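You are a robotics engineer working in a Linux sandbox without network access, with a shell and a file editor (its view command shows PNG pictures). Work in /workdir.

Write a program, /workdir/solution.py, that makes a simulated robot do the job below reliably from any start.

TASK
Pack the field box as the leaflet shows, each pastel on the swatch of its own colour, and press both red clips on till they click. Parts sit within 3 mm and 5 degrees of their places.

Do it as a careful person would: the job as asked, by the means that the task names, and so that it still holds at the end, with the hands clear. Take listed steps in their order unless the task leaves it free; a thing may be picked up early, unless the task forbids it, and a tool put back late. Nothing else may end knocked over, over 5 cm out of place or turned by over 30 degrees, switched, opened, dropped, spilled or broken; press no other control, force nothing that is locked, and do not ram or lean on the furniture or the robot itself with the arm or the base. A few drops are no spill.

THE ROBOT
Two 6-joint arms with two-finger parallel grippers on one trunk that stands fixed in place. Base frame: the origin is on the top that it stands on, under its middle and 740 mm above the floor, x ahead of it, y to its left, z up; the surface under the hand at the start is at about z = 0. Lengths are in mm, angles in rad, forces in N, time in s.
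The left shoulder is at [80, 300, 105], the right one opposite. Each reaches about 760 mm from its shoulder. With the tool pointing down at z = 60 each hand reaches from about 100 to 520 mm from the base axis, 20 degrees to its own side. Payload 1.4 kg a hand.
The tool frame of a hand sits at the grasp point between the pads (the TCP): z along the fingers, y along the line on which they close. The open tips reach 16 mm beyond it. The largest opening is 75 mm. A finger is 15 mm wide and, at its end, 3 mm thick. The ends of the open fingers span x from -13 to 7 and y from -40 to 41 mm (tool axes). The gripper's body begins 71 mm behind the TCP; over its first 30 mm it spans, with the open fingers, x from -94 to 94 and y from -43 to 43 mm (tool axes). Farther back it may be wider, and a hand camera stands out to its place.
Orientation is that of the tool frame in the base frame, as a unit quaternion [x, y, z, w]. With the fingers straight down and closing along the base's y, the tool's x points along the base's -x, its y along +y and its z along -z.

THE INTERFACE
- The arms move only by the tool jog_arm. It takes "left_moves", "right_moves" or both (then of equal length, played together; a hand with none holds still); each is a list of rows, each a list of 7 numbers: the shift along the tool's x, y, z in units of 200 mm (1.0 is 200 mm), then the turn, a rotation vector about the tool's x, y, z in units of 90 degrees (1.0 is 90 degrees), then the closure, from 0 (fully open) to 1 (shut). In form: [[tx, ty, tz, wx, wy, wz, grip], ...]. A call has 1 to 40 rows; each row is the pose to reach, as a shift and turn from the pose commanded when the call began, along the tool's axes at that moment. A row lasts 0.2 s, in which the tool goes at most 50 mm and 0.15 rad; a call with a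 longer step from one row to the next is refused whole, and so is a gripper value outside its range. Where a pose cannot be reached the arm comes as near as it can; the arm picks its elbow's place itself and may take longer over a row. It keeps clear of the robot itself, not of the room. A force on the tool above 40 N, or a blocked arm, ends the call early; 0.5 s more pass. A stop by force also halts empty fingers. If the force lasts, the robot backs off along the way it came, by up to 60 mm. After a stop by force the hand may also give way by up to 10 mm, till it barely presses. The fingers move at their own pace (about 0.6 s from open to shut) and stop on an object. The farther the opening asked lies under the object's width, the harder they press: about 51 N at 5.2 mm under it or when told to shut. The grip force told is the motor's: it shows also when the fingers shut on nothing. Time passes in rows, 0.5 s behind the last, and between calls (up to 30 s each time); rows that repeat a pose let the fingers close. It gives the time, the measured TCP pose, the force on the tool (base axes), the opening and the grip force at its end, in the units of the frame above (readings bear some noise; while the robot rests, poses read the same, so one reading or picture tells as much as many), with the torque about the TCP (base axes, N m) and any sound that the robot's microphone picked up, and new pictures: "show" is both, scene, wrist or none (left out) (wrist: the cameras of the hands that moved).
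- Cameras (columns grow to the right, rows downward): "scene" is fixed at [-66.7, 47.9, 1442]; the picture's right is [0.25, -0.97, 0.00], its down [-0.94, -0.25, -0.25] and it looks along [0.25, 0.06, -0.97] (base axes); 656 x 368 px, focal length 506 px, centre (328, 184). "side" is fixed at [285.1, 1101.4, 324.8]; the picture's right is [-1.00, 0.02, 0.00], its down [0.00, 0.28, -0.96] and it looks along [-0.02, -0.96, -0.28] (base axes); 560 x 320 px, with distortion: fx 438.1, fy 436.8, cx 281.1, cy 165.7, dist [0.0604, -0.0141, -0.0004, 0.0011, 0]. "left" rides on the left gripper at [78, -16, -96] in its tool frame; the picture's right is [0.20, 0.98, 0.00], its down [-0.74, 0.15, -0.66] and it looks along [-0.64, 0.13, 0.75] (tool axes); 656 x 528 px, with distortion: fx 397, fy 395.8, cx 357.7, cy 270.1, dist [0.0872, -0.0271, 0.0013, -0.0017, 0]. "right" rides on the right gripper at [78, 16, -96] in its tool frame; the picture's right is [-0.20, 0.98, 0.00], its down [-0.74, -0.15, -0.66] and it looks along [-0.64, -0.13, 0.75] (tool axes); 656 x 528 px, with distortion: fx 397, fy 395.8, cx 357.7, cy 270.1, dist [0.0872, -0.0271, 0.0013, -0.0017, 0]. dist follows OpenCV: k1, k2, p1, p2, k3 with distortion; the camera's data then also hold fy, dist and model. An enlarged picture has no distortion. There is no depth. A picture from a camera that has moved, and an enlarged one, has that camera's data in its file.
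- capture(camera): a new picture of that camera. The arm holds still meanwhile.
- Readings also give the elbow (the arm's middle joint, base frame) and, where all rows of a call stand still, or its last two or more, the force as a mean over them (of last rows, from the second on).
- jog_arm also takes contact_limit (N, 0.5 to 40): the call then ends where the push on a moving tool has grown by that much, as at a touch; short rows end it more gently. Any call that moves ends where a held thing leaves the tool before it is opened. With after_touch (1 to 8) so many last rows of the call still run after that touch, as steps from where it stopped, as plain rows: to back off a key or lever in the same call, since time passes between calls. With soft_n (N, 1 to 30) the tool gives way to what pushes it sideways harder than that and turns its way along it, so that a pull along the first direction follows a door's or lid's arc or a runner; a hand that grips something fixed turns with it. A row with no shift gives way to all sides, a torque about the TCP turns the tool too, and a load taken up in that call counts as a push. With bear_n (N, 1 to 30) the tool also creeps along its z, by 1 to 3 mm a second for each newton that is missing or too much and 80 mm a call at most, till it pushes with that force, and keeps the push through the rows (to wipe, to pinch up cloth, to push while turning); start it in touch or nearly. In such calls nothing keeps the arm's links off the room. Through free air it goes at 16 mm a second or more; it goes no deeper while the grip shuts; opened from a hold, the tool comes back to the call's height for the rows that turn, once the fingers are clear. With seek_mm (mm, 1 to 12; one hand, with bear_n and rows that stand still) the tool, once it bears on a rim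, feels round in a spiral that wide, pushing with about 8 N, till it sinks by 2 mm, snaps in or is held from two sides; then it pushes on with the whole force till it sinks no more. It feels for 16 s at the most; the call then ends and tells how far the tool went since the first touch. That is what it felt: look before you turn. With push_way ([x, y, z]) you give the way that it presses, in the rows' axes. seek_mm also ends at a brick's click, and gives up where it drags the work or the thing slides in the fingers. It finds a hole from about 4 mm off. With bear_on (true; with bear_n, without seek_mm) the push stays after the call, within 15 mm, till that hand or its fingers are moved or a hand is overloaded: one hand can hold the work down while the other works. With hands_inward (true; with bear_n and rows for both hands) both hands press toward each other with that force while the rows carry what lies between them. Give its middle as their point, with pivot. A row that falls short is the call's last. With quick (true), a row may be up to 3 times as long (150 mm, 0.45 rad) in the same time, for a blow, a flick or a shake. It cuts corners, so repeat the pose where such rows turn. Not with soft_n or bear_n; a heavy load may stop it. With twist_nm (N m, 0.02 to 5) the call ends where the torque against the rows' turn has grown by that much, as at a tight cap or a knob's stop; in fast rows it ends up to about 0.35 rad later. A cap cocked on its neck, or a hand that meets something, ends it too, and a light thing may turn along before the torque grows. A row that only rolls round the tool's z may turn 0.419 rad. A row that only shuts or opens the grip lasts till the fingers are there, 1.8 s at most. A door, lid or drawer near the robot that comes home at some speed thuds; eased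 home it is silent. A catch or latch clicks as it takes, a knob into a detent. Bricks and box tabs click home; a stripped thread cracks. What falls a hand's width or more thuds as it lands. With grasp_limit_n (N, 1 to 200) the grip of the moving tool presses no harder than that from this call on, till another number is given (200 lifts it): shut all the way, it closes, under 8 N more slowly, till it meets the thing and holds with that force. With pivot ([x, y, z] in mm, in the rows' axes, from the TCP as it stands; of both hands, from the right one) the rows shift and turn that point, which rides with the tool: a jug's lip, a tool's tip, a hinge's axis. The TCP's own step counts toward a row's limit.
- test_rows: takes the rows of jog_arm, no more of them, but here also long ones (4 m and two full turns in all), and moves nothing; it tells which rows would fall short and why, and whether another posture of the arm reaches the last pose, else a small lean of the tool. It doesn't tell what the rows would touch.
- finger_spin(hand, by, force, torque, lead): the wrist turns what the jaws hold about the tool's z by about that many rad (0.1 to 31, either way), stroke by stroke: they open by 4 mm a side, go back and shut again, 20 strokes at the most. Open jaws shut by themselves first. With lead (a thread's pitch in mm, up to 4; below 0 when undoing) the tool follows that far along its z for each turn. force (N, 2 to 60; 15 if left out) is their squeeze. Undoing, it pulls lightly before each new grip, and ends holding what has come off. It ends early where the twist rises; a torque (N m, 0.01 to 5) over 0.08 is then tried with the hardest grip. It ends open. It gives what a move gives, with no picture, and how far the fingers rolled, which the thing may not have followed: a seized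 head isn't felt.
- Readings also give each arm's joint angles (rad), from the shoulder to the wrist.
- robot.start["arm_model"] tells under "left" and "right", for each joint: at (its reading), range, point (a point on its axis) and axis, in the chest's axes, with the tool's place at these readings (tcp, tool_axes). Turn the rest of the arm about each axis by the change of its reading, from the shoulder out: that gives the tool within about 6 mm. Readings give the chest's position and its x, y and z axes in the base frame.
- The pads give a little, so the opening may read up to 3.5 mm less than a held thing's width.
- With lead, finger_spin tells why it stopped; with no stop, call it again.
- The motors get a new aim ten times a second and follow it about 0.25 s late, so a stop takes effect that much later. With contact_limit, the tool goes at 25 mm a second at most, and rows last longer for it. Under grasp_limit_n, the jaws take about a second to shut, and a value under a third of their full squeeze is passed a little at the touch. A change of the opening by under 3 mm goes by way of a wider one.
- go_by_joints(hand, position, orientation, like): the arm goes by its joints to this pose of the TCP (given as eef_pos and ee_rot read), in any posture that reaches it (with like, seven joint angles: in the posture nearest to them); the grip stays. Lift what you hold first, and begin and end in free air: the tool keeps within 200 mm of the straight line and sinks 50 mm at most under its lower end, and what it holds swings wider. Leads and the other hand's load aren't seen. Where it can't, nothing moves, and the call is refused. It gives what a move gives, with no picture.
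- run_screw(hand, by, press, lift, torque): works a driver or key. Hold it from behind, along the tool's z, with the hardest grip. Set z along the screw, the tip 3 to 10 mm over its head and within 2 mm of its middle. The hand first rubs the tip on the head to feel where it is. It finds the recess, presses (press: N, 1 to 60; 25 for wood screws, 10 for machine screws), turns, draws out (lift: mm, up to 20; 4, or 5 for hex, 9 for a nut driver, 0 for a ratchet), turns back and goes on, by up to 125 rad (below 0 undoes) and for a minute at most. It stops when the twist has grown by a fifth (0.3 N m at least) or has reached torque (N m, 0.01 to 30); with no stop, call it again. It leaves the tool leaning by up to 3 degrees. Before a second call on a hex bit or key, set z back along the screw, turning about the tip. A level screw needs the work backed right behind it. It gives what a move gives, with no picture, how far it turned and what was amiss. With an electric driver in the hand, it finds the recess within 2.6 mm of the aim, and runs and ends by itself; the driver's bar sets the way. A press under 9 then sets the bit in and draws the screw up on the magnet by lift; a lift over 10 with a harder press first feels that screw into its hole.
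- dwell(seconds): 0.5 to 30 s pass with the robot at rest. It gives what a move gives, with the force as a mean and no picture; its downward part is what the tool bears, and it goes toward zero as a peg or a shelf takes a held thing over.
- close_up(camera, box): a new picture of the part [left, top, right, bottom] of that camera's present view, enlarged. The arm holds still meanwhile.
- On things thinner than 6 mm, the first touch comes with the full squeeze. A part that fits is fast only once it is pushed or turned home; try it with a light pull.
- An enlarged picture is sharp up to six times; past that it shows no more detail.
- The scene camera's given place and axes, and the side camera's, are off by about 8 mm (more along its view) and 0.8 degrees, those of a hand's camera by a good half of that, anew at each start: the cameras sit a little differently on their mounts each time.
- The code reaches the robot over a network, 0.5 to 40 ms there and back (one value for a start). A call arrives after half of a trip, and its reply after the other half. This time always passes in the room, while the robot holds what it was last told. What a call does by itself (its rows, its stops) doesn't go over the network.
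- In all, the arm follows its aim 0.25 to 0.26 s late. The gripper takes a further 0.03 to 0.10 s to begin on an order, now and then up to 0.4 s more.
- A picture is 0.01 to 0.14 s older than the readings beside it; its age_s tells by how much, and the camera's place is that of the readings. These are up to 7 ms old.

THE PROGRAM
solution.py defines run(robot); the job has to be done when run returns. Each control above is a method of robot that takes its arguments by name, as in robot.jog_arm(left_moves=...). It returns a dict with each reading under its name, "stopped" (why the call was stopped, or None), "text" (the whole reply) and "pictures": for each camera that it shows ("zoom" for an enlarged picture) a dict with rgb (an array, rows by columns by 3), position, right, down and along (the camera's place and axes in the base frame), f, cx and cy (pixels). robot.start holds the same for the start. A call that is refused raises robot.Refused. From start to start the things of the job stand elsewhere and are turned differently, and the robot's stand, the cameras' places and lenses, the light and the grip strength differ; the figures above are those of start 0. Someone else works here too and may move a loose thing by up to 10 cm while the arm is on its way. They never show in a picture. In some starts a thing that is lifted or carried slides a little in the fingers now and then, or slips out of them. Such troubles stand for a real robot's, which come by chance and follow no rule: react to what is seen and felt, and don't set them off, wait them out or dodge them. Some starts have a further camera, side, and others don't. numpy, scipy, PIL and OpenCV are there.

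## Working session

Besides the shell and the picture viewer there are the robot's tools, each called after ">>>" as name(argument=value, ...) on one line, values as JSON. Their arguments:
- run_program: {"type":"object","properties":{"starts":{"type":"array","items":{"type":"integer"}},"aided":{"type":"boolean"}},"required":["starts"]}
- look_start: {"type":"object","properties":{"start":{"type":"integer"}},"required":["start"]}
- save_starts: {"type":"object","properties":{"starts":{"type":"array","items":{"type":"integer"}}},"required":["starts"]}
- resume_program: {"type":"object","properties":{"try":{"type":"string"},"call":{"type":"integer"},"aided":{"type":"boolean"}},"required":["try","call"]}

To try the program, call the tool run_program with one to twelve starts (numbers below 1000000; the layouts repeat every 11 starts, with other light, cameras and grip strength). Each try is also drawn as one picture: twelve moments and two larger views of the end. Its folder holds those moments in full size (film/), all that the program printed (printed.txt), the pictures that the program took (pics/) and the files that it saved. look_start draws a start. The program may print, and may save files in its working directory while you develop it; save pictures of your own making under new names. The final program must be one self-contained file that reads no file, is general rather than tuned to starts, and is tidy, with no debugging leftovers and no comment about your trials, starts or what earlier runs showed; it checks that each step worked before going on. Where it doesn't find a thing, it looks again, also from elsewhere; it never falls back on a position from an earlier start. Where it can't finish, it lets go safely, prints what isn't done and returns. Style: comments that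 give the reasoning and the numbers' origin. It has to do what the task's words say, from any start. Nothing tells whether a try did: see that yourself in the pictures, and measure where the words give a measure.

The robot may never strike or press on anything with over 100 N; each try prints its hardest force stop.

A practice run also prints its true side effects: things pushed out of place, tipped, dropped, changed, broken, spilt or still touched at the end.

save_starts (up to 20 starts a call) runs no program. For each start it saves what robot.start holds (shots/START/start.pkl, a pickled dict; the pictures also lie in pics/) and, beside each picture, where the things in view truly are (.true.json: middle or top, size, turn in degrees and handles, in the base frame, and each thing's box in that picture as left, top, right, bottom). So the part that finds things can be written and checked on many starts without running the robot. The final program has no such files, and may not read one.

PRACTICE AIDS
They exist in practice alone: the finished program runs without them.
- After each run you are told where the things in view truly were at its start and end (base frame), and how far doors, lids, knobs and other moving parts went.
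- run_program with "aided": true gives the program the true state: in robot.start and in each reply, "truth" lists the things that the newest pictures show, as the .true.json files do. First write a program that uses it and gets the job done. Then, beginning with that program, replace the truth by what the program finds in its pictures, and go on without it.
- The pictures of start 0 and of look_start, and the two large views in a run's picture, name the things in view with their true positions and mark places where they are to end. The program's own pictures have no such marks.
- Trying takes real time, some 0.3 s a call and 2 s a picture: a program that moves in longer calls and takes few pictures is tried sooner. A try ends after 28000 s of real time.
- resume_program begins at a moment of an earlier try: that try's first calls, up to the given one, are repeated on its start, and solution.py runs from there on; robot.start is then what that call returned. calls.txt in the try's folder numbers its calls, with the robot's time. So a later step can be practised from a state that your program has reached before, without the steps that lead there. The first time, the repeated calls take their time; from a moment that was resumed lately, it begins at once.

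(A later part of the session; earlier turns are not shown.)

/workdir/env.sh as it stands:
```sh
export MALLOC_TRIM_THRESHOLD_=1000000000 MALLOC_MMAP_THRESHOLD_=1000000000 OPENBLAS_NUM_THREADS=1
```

>>> run_program(starts=[134,156,105,106,108,109,110,111,113,114,115,116])

```text
start 134: the program ran to its end; ended at 1431 s after 529 calls; force stops 0; side effects: none; picture: runs/038_start134/film.png
truly, at the start (base frame, mm): field box middle [239.0, 104.0, 33.0], turned 176.0 degrees; chunky pastel middle [400.0, 111.0, 17.0], turned -94.0 degrees; chunky pastel middle [457.0, -8.0, 17.0], turned -90.0 degrees; chunky pastel middle [553.0, -50.0, 9.0], turned -180.0 degrees; chunky pastel middle [179.0, -132.0, 9.0], turned 79.0 degrees; chunky pastel middle [491.0, 199.0, 17.0], turned -57.0 degrees; chunky pastel middle [330.0, -9.0, 17.0], turned 80.0 degrees; chunky pastel middle [500.0, 36.0, 17.0], turned 105.0 degrees; chunky pastel middle [488.0, -176.0, 17.0], turned 143.0 degrees; chunky pastel middle [256.0, -13.0, 17.0], turned 48.0 degrees; chunky pastel middle [377.0, -72.0, 17.0], turned -169.0 degrees; chunky pastel middle [288.0, -95.0, 17.0], turned -67.0 degrees; chunky pastel middle [473.0, -102.0, 17.0], turned -150.0 degrees; foam-lined cover middle [332.0, 281.0, 22.0], turned 90.0 degrees; foam-lined cover middle [355.0, 450.0, 22.0], turned 0.0 degrees; foam-lined cover middle [463.0, 450.0, 22.0], turned 0.0 degrees
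truly, at the end (base frame, mm): field box middle [236.0, 98.0, 27.0], turned 173.0 degrees; chunky pastel middle [326.0, 70.0, 28.0], turned 173.0 degrees; chunky pastel middle [329.0, 104.0, 28.0], turned -7.0 degrees; chunky pastel middle [334.0, 136.0, 28.0], turned 172.0 degrees; chunky pastel middle [229.0, 48.0, 27.0], turned -8.0 degrees; chunky pastel middle [234.0, 81.0, 27.0], turned 172.0 degrees; chunky pastel middle [238.0, 115.0, 27.0], turned 173.0 degrees; chunky pastel middle [139.0, 60.0, 26.0], turned -7.0 degrees; chunky pastel middle [144.0, 93.0, 26.0], turned 173.0 degrees; chunky pastel middle [148.0, 126.0, 26.0], turned -7.0 degrees; chunky pastel middle [151.0, 158.0, 26.0], turned 173.0 degrees; foam-lined cover middle [144.0, 109.0, 48.0], turned -7.0 degrees; foam-lined cover middle [326.0, 86.0, 51.0], turned -7.0 degrees; foam-lined cover middle [236.0, 97.0, 50.0], turned -7.0 degrees; divider middle [281.0, 92.0, 31.0], turned -7.0 degrees; divider middle [190.0, 104.0, 29.0], turned -7.0 degrees
Setback: the white pastel is not where it was
All is packed, and both clips have clicked.
calls 529 real 1745 cpu 219

start 156: the program ran to its end; ended at 1279 s after 450 calls; force stops 0; side effects: none; picture: runs/038_start156/film.png
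truly, at the start (base frame, mm): field box middle [239.0, 104.0, 33.0], turned 176.0 degrees; chunky pastel middle [400.0, 111.0, 17.0], turned -94.0 degrees; chunky pastel middle [457.0, -8.0, 17.0], turned -90.0 degrees; chunky pastel middle [553.0, -50.0, 9.0], turned -180.0 degrees; chunky pastel middle [179.0, -132.0, 9.0], turned 79.0 degrees; chunky pastel middle [491.0, 199.0, 17.0], turned -57.0 degrees; chunky pastel middle [330.0, -9.0, 17.0], turned 80.0 degrees; chunky pastel middle [500.0, 36.0, 17.0], turned 105.0 degrees; chunky pastel middle [488.0, -176.0, 17.0], turned 143.0 degrees; chunky pastel middle [256.0, -13.0, 17.0], turned 48.0 degrees; chunky pastel middle [377.0, -72.0, 17.0], turned -169.0 degrees; chunky pastel middle [288.0, -95.0, 17.0], turned -67.0 degrees; chunky pastel middle [473.0, -102.0, 17.0], turned -150.0 degrees; foam-lined cover middle [332.0, 281.0, 22.0], turned 90.0 degrees; foam-lined cover middle [355.0, 450.0, 22.0], turned 0.0 degrees; foam-lined cover middle [463.0, 450.0, 22.0], turned 0.0 degrees
truly, at the end (base frame, mm): field box middle [237.0, 99.0, 27.0], turned 173.0 degrees; chunky pastel middle [322.0, 37.0, 28.0], turned -7.0 degrees; chunky pastel middle [326.0, 71.0, 28.0], turned 172.0 degrees; chunky pastel middle [330.0, 104.0, 28.0], turned -6.0 degrees; chunky pastel middle [334.0, 136.0, 28.0], turned 172.0 degrees; chunky pastel middle [231.0, 50.0, 27.0], turned -8.0 degrees; chunky pastel middle [234.0, 82.0, 27.0], turned 172.0 degrees; chunky pastel middle [240.0, 116.0, 27.0], turned -7.0 degrees; chunky pastel middle [243.0, 147.0, 27.0], turned -7.0 degrees; chunky pastel middle [139.0, 61.0, 26.0], turned 171.0 degrees; chunky pastel middle [143.0, 94.0, 26.0], turned 173.0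 degrees; chunky pastel middle [148.0, 127.0, 26.0], turned 173.0 degrees; chunky pastel middle [152.0, 160.0, 26.0], turned 173.0 degrees; foam-lined cover middle [327.0, 87.0, 51.0], turned -7.0 degrees; foam-lined cover middle [146.0, 109.0, 48.0], turned -7.0 degrees; foam-lined cover middle [236.0, 99.0, 50.0], turned -7.0 degrees
All is packed, and both clips have clicked.
calls 450 real 1524 cpu 185

start 105: the program ran to its end; ended at 1093 s after 390 calls; force stops 0; side effects: none; picture: runs/038_start105/film.png
truly, at the start (base frame, mm): field box middle [297.0, 200.0, 28.0], turned -90.0 degrees; chunky pastel middle [383.0, 10.0, 17.0], turned -139.0 degrees; chunky pastel middle [494.0, -4.0, 17.0], turned -84.0 degrees; chunky pastel middle [620.0, -113.0, 9.0], turned -81.0 degrees; chunky pastel middle [452.0, -198.0, 17.0], turned -108.0 degrees; chunky pastel middle [281.0, -14.0, 17.0], turned -109.0 degrees; chunky pastel middle [375.0, -100.0, 17.0], turned 78.0 degrees; chunky pastel middle [281.0, -114.0, 17.0], turned 54.0 degrees; chunky pastel middle [157.0, 106.0, 9.0], turned -122.0 degrees; chunky pastel middle [478.0, 77.0, 17.0], turned -133.0 degrees; chunky pastel middle [126.0, 2.0, 9.0], turned 27.0 degrees; chunky pastel middle [110.0, -128.0, 9.0], turned -143.0 degrees; chunky pastel middle [221.0, -9.0, 17.0], turned 26.0 degrees; foam-lined cover middle [190.0, 473.0, 21.0], turned -78.0 degrees; foam-lined cover middle [355.0, 450.0, 22.0], turned 0.0 degrees; foam-lined cover middle [463.0, 450.0, 22.0], turned 0.0 degrees
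truly, at the end (base frame, mm): field box middle [297.0, 200.0, 28.0], turned -90.0 degrees; chunky pastel middle [314.0, 291.0, 29.0], turned -91.0 degrees; chunky pastel middle [280.0, 291.0, 29.0], turned -90.0 degrees; chunky pastel middle [280.0, 199.0, 29.0], turned 89.0 degrees; chunky pastel middle [247.0, 199.0, 29.0], turned -91.0 degrees; chunky pastel middle [346.0, 107.0, 29.0], turned -91.0 degrees; chunky pastel middle [314.0, 107.0, 29.0], turned -91.0 degrees; chunky pastel middle [281.0, 107.0, 29.0], turned -90.0 degrees; chunky pastel middle [247.0, 107.0, 29.0], turned 90.0 degrees; foam-lined cover middle [297.0, 200.0, 51.0], turned 90.0 degrees; foam-lined cover middle [296.0, 290.0, 51.0], turned 90.0 degrees; foam-lined cover middle [297.0, 107.0, 51.0], turned -90.0 degrees; divider middle [297.0, 245.0, 32.0], turned -90.0 degrees; divider middle [296.0, 154.0, 32.0], turned 90.0 degrees; spring clip middle [297.0, 154.0, 49.0], turned 90.0 degrees; spring clip middle [297.0, 246.0, 49.0], turned 90.0 degrees
Setback: the yellow pastel is not where it was
All is packed, and both clips have clicked.
calls 390 real 1386 cpu 129

start 106: the program ran to its end; ended at 1068 s after 394 calls; force stops 0; side effects: none; picture: runs/038_start106/film.png
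truly, at the start (base frame, mm): field box middle [297.0, 200.0, 28.0], turned -90.0 degrees; chunky pastel middle [291.0, -2.0, 17.0], turned -23.0 degrees; chunky pastel middle [477.0, 9.0, 17.0], turned -90.0 degrees; chunky pastel middle [495.0, 98.0, 17.0], turned 145.0 degrees; chunky pastel middle [110.0, 73.0, 9.0], turned -106.0 degrees; chunky pastel middle [572.0, -89.0, 9.0], turned 114.0 degrees; chunky pastel middle [401.0, -53.0, 17.0], turned 67.0 degrees; chunky pastel middle [318.0, -74.0, 17.0], turned -35.0 degrees; chunky pastel middle [484.0, 159.0, 17.0], turned -156.0 degrees; chunky pastel middle [244.0, -135.0, 17.0], turned -46.0 degrees; chunky pastel middle [95.0, -6.0, 9.0], turned -22.0 degrees; chunky pastel middle [488.0, -161.0, 17.0], turned -92.0 degrees; chunky pastel middle [118.0, 168.0, 9.0], turned -63.0 degrees; foam-lined cover middle [168.0, 454.0, 19.0], turned 14.0 degrees; foam-lined cover middle [355.0, 450.0, 22.0], turned 0.0 degrees; foam-lined cover middle [463.0, 450.0, 22.0], turned 0.0 degrees
truly, at the end (base frame, mm): field box middle [297.0, 200.0, 28.0], turned -90.0 degrees; chunky pastel middle [347.0, 291.0, 29.0], turned -90.0 degrees; chunky pastel middle [314.0, 293.0, 29.0], turned -90.0 degrees; chunky pastel middle [281.0, 291.0, 29.0], turned 89.0 degrees; chunky pastel middle [347.0, 200.0, 29.0], turned -90.0 degrees; chunky pastel middle [314.0, 199.0, 29.0], turned 90.0 degrees; chunky pastel middle [280.0, 199.0, 29.0], turned -91.0 degrees; chunky pastel middle [248.0, 201.0, 29.0], turned 90.0 degrees; chunky pastel middle [347.0, 107.0, 29.0], turned -91.0 degrees; chunky pastel middle [314.0, 108.0, 29.0], turned 90.0 degrees; chunky pastel middle [281.0, 108.0, 29.0], turned 90.0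 degrees; chunky pastel middle [248.0, 109.0, 29.0], turned -88.0 degrees; foam-lined cover middle [296.0, 293.0, 51.0], turned 90.0 degrees; foam-lined cover middle [296.0, 200.0, 51.0], turned 90.0 degrees; foam-lined cover middle [297.0, 108.0, 51.0], turned -91.0 degrees; divider middle [297.0, 246.0, 32.0], turned 90.0 degrees
Setback: the pink pastel is not where it was
All is packed, and both clips have clicked.
calls 394 real 1375 cpu 135

start 108: the program ran to its end; ended at 1112 s after 416 calls; force stops 0; side effects: none; picture: runs/038_start108/film.png
truly, at the start (base frame, mm): field box middle [297.0, 200.0, 28.0], turned -90.0 degrees; chunky pastel middle [393.0, -10.0, 17.0], turned 156.0 degrees; chunky pastel middle [485.0, 157.0, 17.0], turned -164.0 degrees; chunky pastel middle [145.0, 190.0, 9.0], turned -58.0 degrees; chunky pastel middle [126.0, -85.0, 9.0], turned 172.0 degrees; chunky pastel middle [521.0, -156.0, 14.0], turned 166.0 degrees; chunky pastel middle [450.0, -38.0, 17.0], turned 92.0 degrees; chunky pastel middle [307.0, -35.0, 17.0], turned 9.0 degrees; chunky pastel middle [563.0, -89.0, 9.0], turned -37.0 degrees; chunky pastel middle [105.0, 73.0, 9.0], turned 75.0 degrees; chunky pastel middle [450.0, -198.0, 17.0], turned -113.0 degrees; chunky pastel middle [479.0, 59.0, 17.0], turned -58.0 degrees; chunky pastel middle [166.0, -28.0, 9.0], turned 144.0 degrees; foam-lined cover middle [189.0, 494.0, 21.0], turned -56.0 degrees; foam-lined cover middle [355.0, 450.0, 22.0], turned 0.0 degrees; foam-lined cover middle [463.0, 450.0, 22.0], turned 0.0 degrees
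truly, at the end (base frame, mm): field box middle [296.0, 200.0, 28.0], turned -90.0 degrees; chunky pastel middle [346.0, 291.0, 29.0], turned 90.0 degrees; chunky pastel middle [313.0, 292.0, 29.0], turned -90.0 degrees; chunky pastel middle [280.0, 293.0, 29.0], turned -90.0 degrees; chunky pastel middle [246.0, 292.0, 29.0], turned 90.0 degrees; chunky pastel middle [346.0, 199.0, 29.0], turned 89.0 degrees; chunky pastel middle [280.0, 199.0, 29.0], turned 90.0 degrees; chunky pastel middle [246.0, 199.0, 29.0], turned -91.0 degrees; chunky pastel middle [346.0, 108.0, 29.0], turned 90.0 degrees; chunky pastel middle [314.0, 108.0, 29.0], turned -90.0 degrees; chunky pastel middle [279.0, 107.0, 29.0], turned -90.0 degrees; chunky pastel middle [246.0, 107.0, 29.0], turned 90.0 degrees; foam-lined cover middle [296.0, 293.0, 51.0], turned 90.0 degrees; foam-lined cover middle [297.0, 108.0, 51.0], turned -90.0 degrees; foam-lined cover middle [296.0, 201.0, 51.0], turned 90.0 degrees; divider middle [296.0, 246.0, 32.0], turned -90.0 degrees
Setback: the blue pastel is not where it was
All is packed, and both clips have clicked.
calls 416 real 1455 cpu 148

start 109: the program ran to its end; ended at 1129 s after 430 calls; force stops 0; side effects: none; picture: runs/038_start109/film.png
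truly, at the start (base frame, mm): field box middle [297.0, 200.0, 28.0], turned -90.0 degrees; chunky pastel middle [494.0, 220.0, 17.0], turned -172.0 degrees; chunky pastel middle [454.0, -55.0, 17.0], turned -43.0 degrees; chunky pastel middle [485.0, 151.0, 17.0], turned -133.0 degrees; chunky pastel middle [477.0, 57.0, 17.0], turned -131.0 degrees; chunky pastel middle [227.0, -7.0, 17.0], turned 85.0 degrees; chunky pastel middle [381.0, -88.0, 17.0], turned 41.0 degrees; chunky pastel middle [467.0, -168.0, 17.0], turned -170.0 degrees; chunky pastel middle [108.0, 2.0, 9.0], turned 85.0 degrees; chunky pastel middle [136.0, 102.0, 9.0], turned 64.0 degrees; chunky pastel middle [346.0, -29.0, 17.0], turned 13.0 degrees; chunky pastel middle [138.0, -64.0, 9.0], turned 23.0 degrees; chunky pastel middle [177.0, -126.0, 13.0], turned -139.0 degrees; foam-lined cover middle [172.0, 488.0, 20.0], turned 90.0 degrees; foam-lined cover middle [355.0, 450.0, 22.0], turned 0.0 degrees; foam-lined cover middle [463.0, 450.0, 22.0], turned 0.0 degrees
truly, at the end (base frame, mm): field box middle [297.0, 200.0, 28.0], turned -90.0 degrees; chunky pastel middle [346.0, 293.0, 29.0], turned -90.0 degrees; chunky pastel middle [314.0, 291.0, 29.0], turned -90.0 degrees; chunky pastel middle [280.0, 291.0, 29.0], turned -91.0 degrees; chunky pastel middle [248.0, 292.0, 29.0], turned 89.0 degrees; chunky pastel middle [347.0, 199.0, 29.0], turned 90.0 degrees; chunky pastel middle [313.0, 201.0, 29.0], turned 89.0 degrees; chunky pastel middle [279.0, 200.0, 29.0], turned -90.0 degrees; chunky pastel middle [248.0, 199.0, 29.0], turned 89.0 degrees; chunky pastel middle [346.0, 107.0, 29.0], turned 90.0 degrees; chunky pastel middle [314.0, 108.0, 29.0], turned -90.0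 degrees; chunky pastel middle [280.0, 107.0, 29.0], turned 90.0 degrees; chunky pastel middle [248.0, 109.0, 29.0], turned 90.0 degrees; foam-lined cover middle [298.0, 200.0, 51.0], turned -90.0 degrees; foam-lined cover middle [298.0, 109.0, 51.0], turned -90.0 degrees; foam-lined cover middle [298.0, 293.0, 51.0], turned 90.0 degrees
Setback: the pink pastel is not where it was
Setback: the left arm was stopped: stopped in row 7 (left hand): the held thing left the tool; the commanded pose is now the measured one
All is packed, and both clips have clicked.
calls 430 real 1428 cpu 149

start 110: the program ran to its end; ended at 1321 s after 496 calls; force stops 0; side effects: none; picture: runs/038_start110/film.png
truly, at the start (base frame, mm): field box middle [297.0, 200.0, 28.0], turned -90.0 degrees; chunky pastel middle [101.0, 142.0, 9.0], turned -115.0 degrees; chunky pastel middle [529.0, -118.0, 13.0], turned -141.0 degrees; chunky pastel middle [68.0, -122.0, 9.0], turned -10.0 degrees; chunky pastel middle [438.0, -190.0, 17.0], turned 169.0 degrees; chunky pastel middle [343.0, 14.0, 17.0], turned 66.0 degrees; chunky pastel middle [348.0, -70.0, 17.0], turned 179.0 degrees; chunky pastel middle [462.0, -120.0, 17.0], turned -45.0 degrees; chunky pastel middle [260.0, -95.0, 17.0], turned 122.0 degrees; chunky pastel middle [454.0, -13.0, 17.0], turned -41.0 degrees; chunky pastel middle [133.0, 61.0, 9.0], turned 129.0 degrees; chunky pastel middle [491.0, 101.0, 17.0], turned -64.0 degrees; chunky pastel middle [153.0, -61.0, 9.0], turned -86.0 degrees; foam-lined cover middle [183.0, 495.0, 21.0], turned -44.0 degrees; foam-lined cover middle [355.0, 450.0, 22.0], turned 0.0 degrees; foam-lined cover middle [463.0, 450.0, 22.0], turned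 0.0 degrees
truly, at the end (base frame, mm): field box middle [297.0, 200.0, 28.0], turned -90.0 degrees; chunky pastel middle [347.0, 292.0, 29.0], turned -91.0 degrees; chunky pastel middle [248.0, 293.0, 29.0], turned -90.0 degrees; chunky pastel middle [313.0, 199.0, 29.0], turned 89.0 degrees; chunky pastel middle [248.0, 199.0, 29.0], turned 89.0 degrees; chunky pastel middle [347.0, 107.0, 29.0], turned -90.0 degrees; chunky pastel middle [313.0, 107.0, 29.0], turned 89.0 degrees; chunky pastel middle [280.0, 107.0, 29.0], turned -91.0 degrees; chunky pastel middle [248.0, 107.0, 29.0], turned -91.0 degrees; foam-lined cover middle [296.0, 199.0, 51.0], turned 90.0 degrees; foam-lined cover middle [297.0, 292.0, 51.0], turned 89.0 degrees; foam-lined cover middle [298.0, 107.0, 51.0], turned -90.0 degrees; divider middle [297.0, 246.0, 32.0], turned 90.0 degrees; divider middle [296.0, 154.0, 32.0], turned 90.0 degrees; spring clip middle [297.0, 246.0, 49.0], turned -90.0 degrees; spring clip middle [297.0, 154.0, 49.0], turned -90.0 degrees
Setback: the right arm was stopped: stopped in row 9 (right hand): the held thing left the tool; the commanded pose is now the measured one
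Setback: the right arm was stopped: stopped in row 8 (right hand): the held thing left the tool; the commanded pose is now the measured one
Setback: the left arm was stopped: stopped in row 11 (left hand): the held thing left the tool; the commanded pose is now the measured one
All is packed, and both clips have clicked.
calls 496 real 1587 cpu 169

start 111: the program ran to its end; ended at 1219 s after 477 calls; force stops 0; side effects: none; picture: runs/038_start111/film.png
truly, at the start (base frame, mm): field box middle [297.0, 200.0, 28.0], turned -90.0 degrees; chunky pastel middle [116.0, 53.0, 9.0], turned 161.0 degrees; chunky pastel middle [655.0, -69.0, 9.0], turned -120.0 degrees; chunky pastel middle [313.0, -8.0, 17.0], turned -93.0 degrees; chunky pastel middle [494.0, 24.0, 17.0], turned 133.0 degrees; chunky pastel middle [475.0, 120.0, 17.0], turned 69.0 degrees; chunky pastel middle [369.0, 22.0, 17.0], turned -6.0 degrees; chunky pastel middle [168.0, -40.0, 9.0], turned -97.0 degrees; chunky pastel middle [177.0, 167.0, 9.0], turned 105.0 degrees; chunky pastel middle [266.0, -1.0, 17.0], turned 64.0 degrees; chunky pastel middle [239.0, -77.0, 17.0], turned -81.0 degrees; chunky pastel middle [576.0, -61.0, 9.0], turned -17.0 degrees; chunky pastel middle [194.0, -145.0, 16.0], turned -146.0 degrees; foam-lined cover middle [177.0, 455.0, 20.0], turned -131.0 degrees; foam-lined cover middle [355.0, 450.0, 22.0], turned 0.0 degrees; foam-lined cover middle [463.0, 450.0, 22.0], turned 0.0 degrees
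truly, at the end (base frame, mm): field box middle [297.0, 198.0, 28.0], turned -90.0 degrees; chunky pastel middle [346.0, 289.0, 29.0], turned 89.0 degrees; chunky pastel middle [313.0, 289.0, 29.0], turned -90.0 degrees; chunky pastel middle [280.0, 289.0, 29.0], turned -91.0 degrees; chunky pastel middle [248.0, 289.0, 29.0], turned 90.0 degrees; chunky pastel middle [347.0, 197.0, 29.0], turned 90.0 degrees; chunky pastel middle [314.0, 198.0, 29.0], turned -91.0 degrees; chunky pastel middle [280.0, 197.0, 29.0], turned -90.0 degrees; chunky pastel middle [247.0, 197.0, 29.0], turned 89.0 degrees; chunky pastel middle [346.0, 105.0, 29.0], turned 90.0 degrees; chunky pastel middle [314.0, 105.0, 29.0], turned -91.0 degrees; chunky pastel middle [248.0, 106.0, 29.0], turned 89.0 degrees; foam-lined cover middle [297.0, 198.0, 51.0], turned -90.0 degrees; foam-lined cover middle [298.0, 290.0, 51.0], turned 90.0 degrees; foam-lined cover middle [297.0, 105.0, 51.0], turned -90.0 degrees; divider middle [298.0, 152.0, 32.0], turned -90.0 degrees
Setback: the left arm was stopped: stopped in row 7 (left hand): the held thing left the tool; the commanded pose is now the measured one
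Setback: the right arm fell short of its aim
Setback: the brown pastel is not in the fingers as it should be
Setback: the left arm was stopped: stopped in row 8 (left hand): the held thing left the tool; the commanded pose is now the measured one
All is packed, and both clips have clicked.
calls 477 real 1513 cpu 173

start 113: the program ran to its end; ended at 1101 s after 399 calls; force stops 0; side effects: none; picture: runs/038_start113/film.png
truly, at the start (base frame, mm): field box middle [297.0, 200.0, 28.0], turned -90.0 degrees; chunky pastel middle [350.0, -90.0, 17.0], turned 35.0 degrees; chunky pastel middle [177.0, 10.0, 8.0], turned 88.0 degrees; chunky pastel middle [93.0, 147.0, 9.0], turned -78.0 degrees; chunky pastel middle [435.0, -156.0, 17.0], turned -3.0 degrees; chunky pastel middle [348.0, 19.0, 17.0], turned 150.0 degrees; chunky pastel middle [442.0, -100.0, 17.0], turned -100.0 degrees; chunky pastel middle [481.0, 84.0, 17.0], turned -148.0 degrees; chunky pastel middle [319.0, -142.0, 17.0], turned 1.0 degrees; chunky pastel middle [510.0, -28.0, 17.0], turned -96.0 degrees; chunky pastel middle [148.0, 163.0, 9.0], turned 77.0 degrees; chunky pastel middle [451.0, -8.0, 17.0], turned 94.0 degrees; chunky pastel middle [183.0, -86.0, 14.0], turned -154.0 degrees; foam-lined cover middle [176.0, 476.0, 20.0], turned 13.0 degrees; foam-lined cover middle [355.0, 450.0, 22.0], turned 0.0 degrees; foam-lined cover middle [463.0, 450.0, 22.0], turned 0.0 degrees
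truly, at the end (base frame, mm): field box middle [297.0, 200.0, 28.0], turned -90.0 degrees; chunky pastel middle [347.0, 291.0, 29.0], turned 90.0 degrees; chunky pastel middle [280.0, 293.0, 29.0], turned -90.0 degrees; chunky pastel middle [247.0, 292.0, 29.0], turned 89.0 degrees; chunky pastel middle [347.0, 199.0, 29.0], turned 90.0 degrees; chunky pastel middle [314.0, 199.0, 29.0], turned -90.0 degrees; chunky pastel middle [281.0, 199.0, 29.0], turned -90.0 degrees; chunky pastel middle [346.0, 107.0, 29.0], turned 90.0 degrees; chunky pastel middle [282.0, 107.0, 29.0], turned 91.0 degrees; chunky pastel middle [248.0, 108.0, 29.0], turned -89.0 degrees; foam-lined cover middle [296.0, 292.0, 51.0], turned 90.0 degrees; foam-lined cover middle [296.0, 200.0, 51.0], turned 90.0 degrees; foam-lined cover middle [298.0, 107.0, 51.0], turned -90.0 degrees; divider middle [297.0, 154.0, 32.0], turned -90.0 degrees; divider middle [297.0, 246.0, 32.0], turned 90.0 degrees; spring clip middle [297.0, 154.0, 49.0], turned 90.0 degrees
All is packed, and both clips have clicked.
calls 399 real 1340 cpu 122

start 114: the program ran to its end; ended at 1157 s after 421 calls; force stops 0; side effects: none; picture: runs/038_start114/film.png
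truly, at the start (base frame, mm): field box middle [297.0, 200.0, 28.0], turned -90.0 degrees; chunky pastel middle [240.0, -107.0, 17.0], turned -164.0 degrees; chunky pastel middle [409.0, 252.0, 17.0], turned -92.0 degrees; chunky pastel middle [114.0, 131.0, 9.0], turned -18.0 degrees; chunky pastel middle [150.0, -80.0, 9.0], turned -65.0 degrees; chunky pastel middle [332.0, -85.0, 17.0], turned -157.0 degrees; chunky pastel middle [603.0, -93.0, 9.0], turned 68.0 degrees; chunky pastel middle [457.0, -1.0, 17.0], turned -25.0 degrees; chunky pastel middle [69.0, -139.0, 9.0], turned -128.0 degrees; chunky pastel middle [248.0, 24.0, 17.0], turned -159.0 degrees; chunky pastel middle [87.0, 51.0, 9.0], turned 150.0 degrees; chunky pastel middle [491.0, 257.0, 17.0], turned 154.0 degrees; chunky pastel middle [450.0, -220.0, 13.0], turned -135.0 degrees; foam-lined cover middle [247.0, 450.0, 22.0], turned 0.0 degrees; foam-lined cover middle [355.0, 450.0, 22.0], turned 0.0 degrees; foam-lined cover middle [463.0, 450.0, 22.0], turned 0.0 degrees
truly, at the end (base frame, mm): field box middle [297.0, 200.0, 28.0], turned -90.0 degrees; chunky pastel middle [247.0, 292.0, 29.0], turned -90.0 degrees; chunky pastel middle [346.0, 200.0, 29.0], turned 90.0 degrees; chunky pastel middle [313.0, 199.0, 29.0], turned 90.0 degrees; chunky pastel middle [281.0, 199.0, 29.0], turned -90.0 degrees; chunky pastel middle [246.0, 199.0, 29.0], turned 90.0 degrees; chunky pastel middle [313.0, 109.0, 29.0], turned 89.0 degrees; chunky pastel middle [280.0, 107.0, 29.0], turned 90.0 degrees; chunky pastel middle [248.0, 107.0, 29.0], turned -90.0 degrees; foam-lined cover middle [296.0, 200.0, 51.0], turned 90.0 degrees; foam-lined cover middle [297.0, 291.0, 51.0], turned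 90.0 degrees; foam-lined cover middle [298.0, 108.0, 51.0], turned -91.0 degrees; divider middle [296.0, 154.0, 32.0], turned 90.0 degrees; divider middle [296.0, 246.0, 32.0], turned 90.0 degrees; spring clip middle [297.0, 246.0, 49.0], turned -90.0 degrees; spring clip middle [297.0, 154.0, 49.0], turned 90.0 degrees
All is packed, and both clips have clicked.
calls 421 real 1418 cpu 136

start 115: the program ran to its end; ended at 1130 s after 417 calls; force stops 0; side effects: none; picture: runs/038_start115/film.png
truly, at the start (base frame, mm): field box middle [297.0, 200.0, 28.0], turned -90.0 degrees; chunky pastel middle [43.0, 119.0, 9.0], turned 89.0 degrees; chunky pastel middle [457.0, -8.0, 17.0], turned -90.0 degrees; chunky pastel middle [342.0, -90.0, 17.0], turned -48.0 degrees; chunky pastel middle [90.0, -114.0, 9.0], turned 127.0 degrees; chunky pastel middle [605.0, -55.0, 9.0], turned 9.0 degrees; chunky pastel middle [280.0, -31.0, 17.0], turned -51.0 degrees; chunky pastel middle [201.0, -13.0, 17.0], turned -24.0 degrees; chunky pastel middle [445.0, -178.0, 17.0], turned 52.0 degrees; chunky pastel middle [529.0, -101.0, 13.0], turned 176.0 degrees; chunky pastel middle [488.0, 72.0, 17.0], turned 76.0 degrees; chunky pastel middle [468.0, 148.0, 17.0], turned 96.0 degrees; chunky pastel middle [110.0, 154.0, 9.0], turned 129.0 degrees; foam-lined cover middle [162.0, 469.0, 20.0], turned -61.0 degrees; foam-lined cover middle [355.0, 450.0, 22.0], turned 0.0 degrees; foam-lined cover middle [463.0, 450.0, 22.0], turned 0.0 degrees
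truly, at the end (base frame, mm): field box middle [297.0, 200.0, 28.0], turned -90.0 degrees; chunky pastel middle [347.0, 291.0, 29.0], turned 90.0 degrees; chunky pastel middle [314.0, 291.0, 29.0], turned -90.0 degrees; chunky pastel middle [280.0, 291.0, 29.0], turned -90.0 degrees; chunky pastel middle [248.0, 292.0, 29.0], turned -91.0 degrees; chunky pastel middle [347.0, 200.0, 29.0], turned 90.0 degrees; chunky pastel middle [314.0, 199.0, 29.0], turned -91.0 degrees; chunky pastel middle [280.0, 199.0, 29.0], turned -90.0 degrees; chunky pastel middle [248.0, 199.0, 29.0], turned 89.0 degrees; chunky pastel middle [346.0, 107.0, 29.0], turned 90.0 degrees; chunky pastel middle [314.0, 107.0, 29.0], turned -90.0 degrees; chunky pastel middle [280.0, 107.0, 29.0], turned 90.0 degrees; chunky pastel middle [248.0, 109.0, 29.0], turned 90.0 degrees; foam-lined cover middle [296.0, 108.0, 51.0], turned -91.0 degrees; foam-lined cover middle [296.0, 292.0, 51.0], turned 90.0 degrees; foam-lined cover middle [296.0, 199.0, 51.0], turned 89.0 degrees
Setback: the teal pastel is not where it was
All is packed, and both clips have clicked.
calls 417 real 1388 cpu 139

start 116: the program ran to its end; ended at 1190 s after 424 calls; force stops 0; side effects: none; picture: runs/038_start116/film.png
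truly, at the start (base frame, mm): field box middle [297.0, 200.0, 28.0], turned -90.0 degrees; chunky pastel middle [383.0, 10.0, 17.0], turned -139.0 degrees; chunky pastel middle [494.0, -4.0, 17.0], turned -84.0 degrees; chunky pastel middle [620.0, -113.0, 9.0], turned -81.0 degrees; chunky pastel middle [452.0, -198.0, 17.0], turned -108.0 degrees; chunky pastel middle [281.0, -14.0, 17.0], turned -109.0 degrees; chunky pastel middle [375.0, -100.0, 17.0], turned 78.0 degrees; chunky pastel middle [281.0, -114.0, 17.0], turned 54.0 degrees; chunky pastel middle [157.0, 106.0, 9.0], turned -122.0 degrees; chunky pastel middle [478.0, 77.0, 17.0], turned -133.0 degrees; chunky pastel middle [126.0, 2.0, 9.0], turned 27.0 degrees; chunky pastel middle [110.0, -128.0, 9.0], turned -143.0 degrees; chunky pastel middle [221.0, -9.0, 17.0], turned 26.0 degrees; foam-lined cover middle [190.0, 473.0, 21.0], turned -78.0 degrees; foam-lined cover middle [355.0, 450.0, 22.0], turned 0.0 degrees; foam-lined cover middle [463.0, 450.0, 22.0], turned 0.0 degrees
truly, at the end (base frame, mm): field box middle [295.0, 200.0, 28.0], turned -90.0 degrees; chunky pastel middle [346.0, 290.0, 29.0], turned -91.0 degrees; chunky pastel middle [312.0, 292.0, 29.0], turned 89.0 degrees; chunky pastel middle [280.0, 291.0, 29.0], turned -91.0 degrees; chunky pastel middle [247.0, 293.0, 29.0], turned -91.0 degrees; chunky pastel middle [344.0, 198.0, 29.0], turned -91.0 degrees; chunky pastel middle [313.0, 199.0, 29.0], turned 90.0 degrees; chunky pastel middle [280.0, 201.0, 29.0], turned -90.0 degrees; chunky pastel middle [246.0, 199.0, 29.0], turned 89.0 degrees; chunky pastel middle [345.0, 108.0, 29.0], turned -90.0 degrees; chunky pastel middle [311.0, 107.0, 29.0], turned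 -91.0 degrees; chunky pastel middle [278.0, 109.0, 29.0], turned -92.0 degrees; chunky pastel middle [246.0, 108.0, 29.0], turned 90.0 degrees; foam-lined cover middle [295.0, 200.0, 51.0], turned 89.0 degrees; foam-lined cover middle [295.0, 292.0, 51.0], turned 89.0 degrees; foam-lined cover middle [294.0, 109.0, 51.0], turned -90.0 degrees
All is packed, and both clips have clicked.
calls 424 real 1466 cpu 142
```

```bash
cd /workdir/dev && . ../env.sh && cat tr.sh ov.sh && grep -n -i "setback" ../runs/038_start111/trace.txt | head -20
```

```text
#!/bin/bash
# tr.sh run from to
awk -v a=$2 -v b=$3 '{n=substr($1,2,length($1)-2)+0; if(n>=a&&n<=b)print}' /workdir/runs/$1*/trace.txt | grep -v "rest<" | sed -E 's/ sd \([^)]*\)//; s/ t[0-9]+\.[0-9]$//; s/<[a-z_]+ / /; s/\. +/ /g' | cut -c1-${4:-135}
#!/bin/bash
# overview of a run: setbacks, surveys with missing parts, sounds, doubtful seats
for r in "$@"; do for d in /workdir/runs/$r*; do echo "== $(basename $d) $(tail -2 $d/printed.txt | tr '\n' ' ' | cut -c1-150)"; awk '/SETBACK|SOUND|Traceback|Error|MISSED|HUNT/ {print substr($0,1,110)} /survey box/ && !/missing \[\]/ && !/divider 1.*divider 2.*pink/ {print substr($0,1,140)} /SEATED/ {if ($NF>1.9) print}' $d/trace.txt; done; done
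330:[188] SETBACK the left arm was stopped: stopped in row 7 (left hand): the held thing left the tool; the commanded pose is now the measured one
452:[259] SETBACK the right arm fell short of its aim
459:[270] SETBACK the brown pastel is not in the fingers as it should be
607:[371] SETBACK the left arm was stopped: stopped in row 8 (left hand): the held thing left the tool; the commanded pose is now the measured one
```

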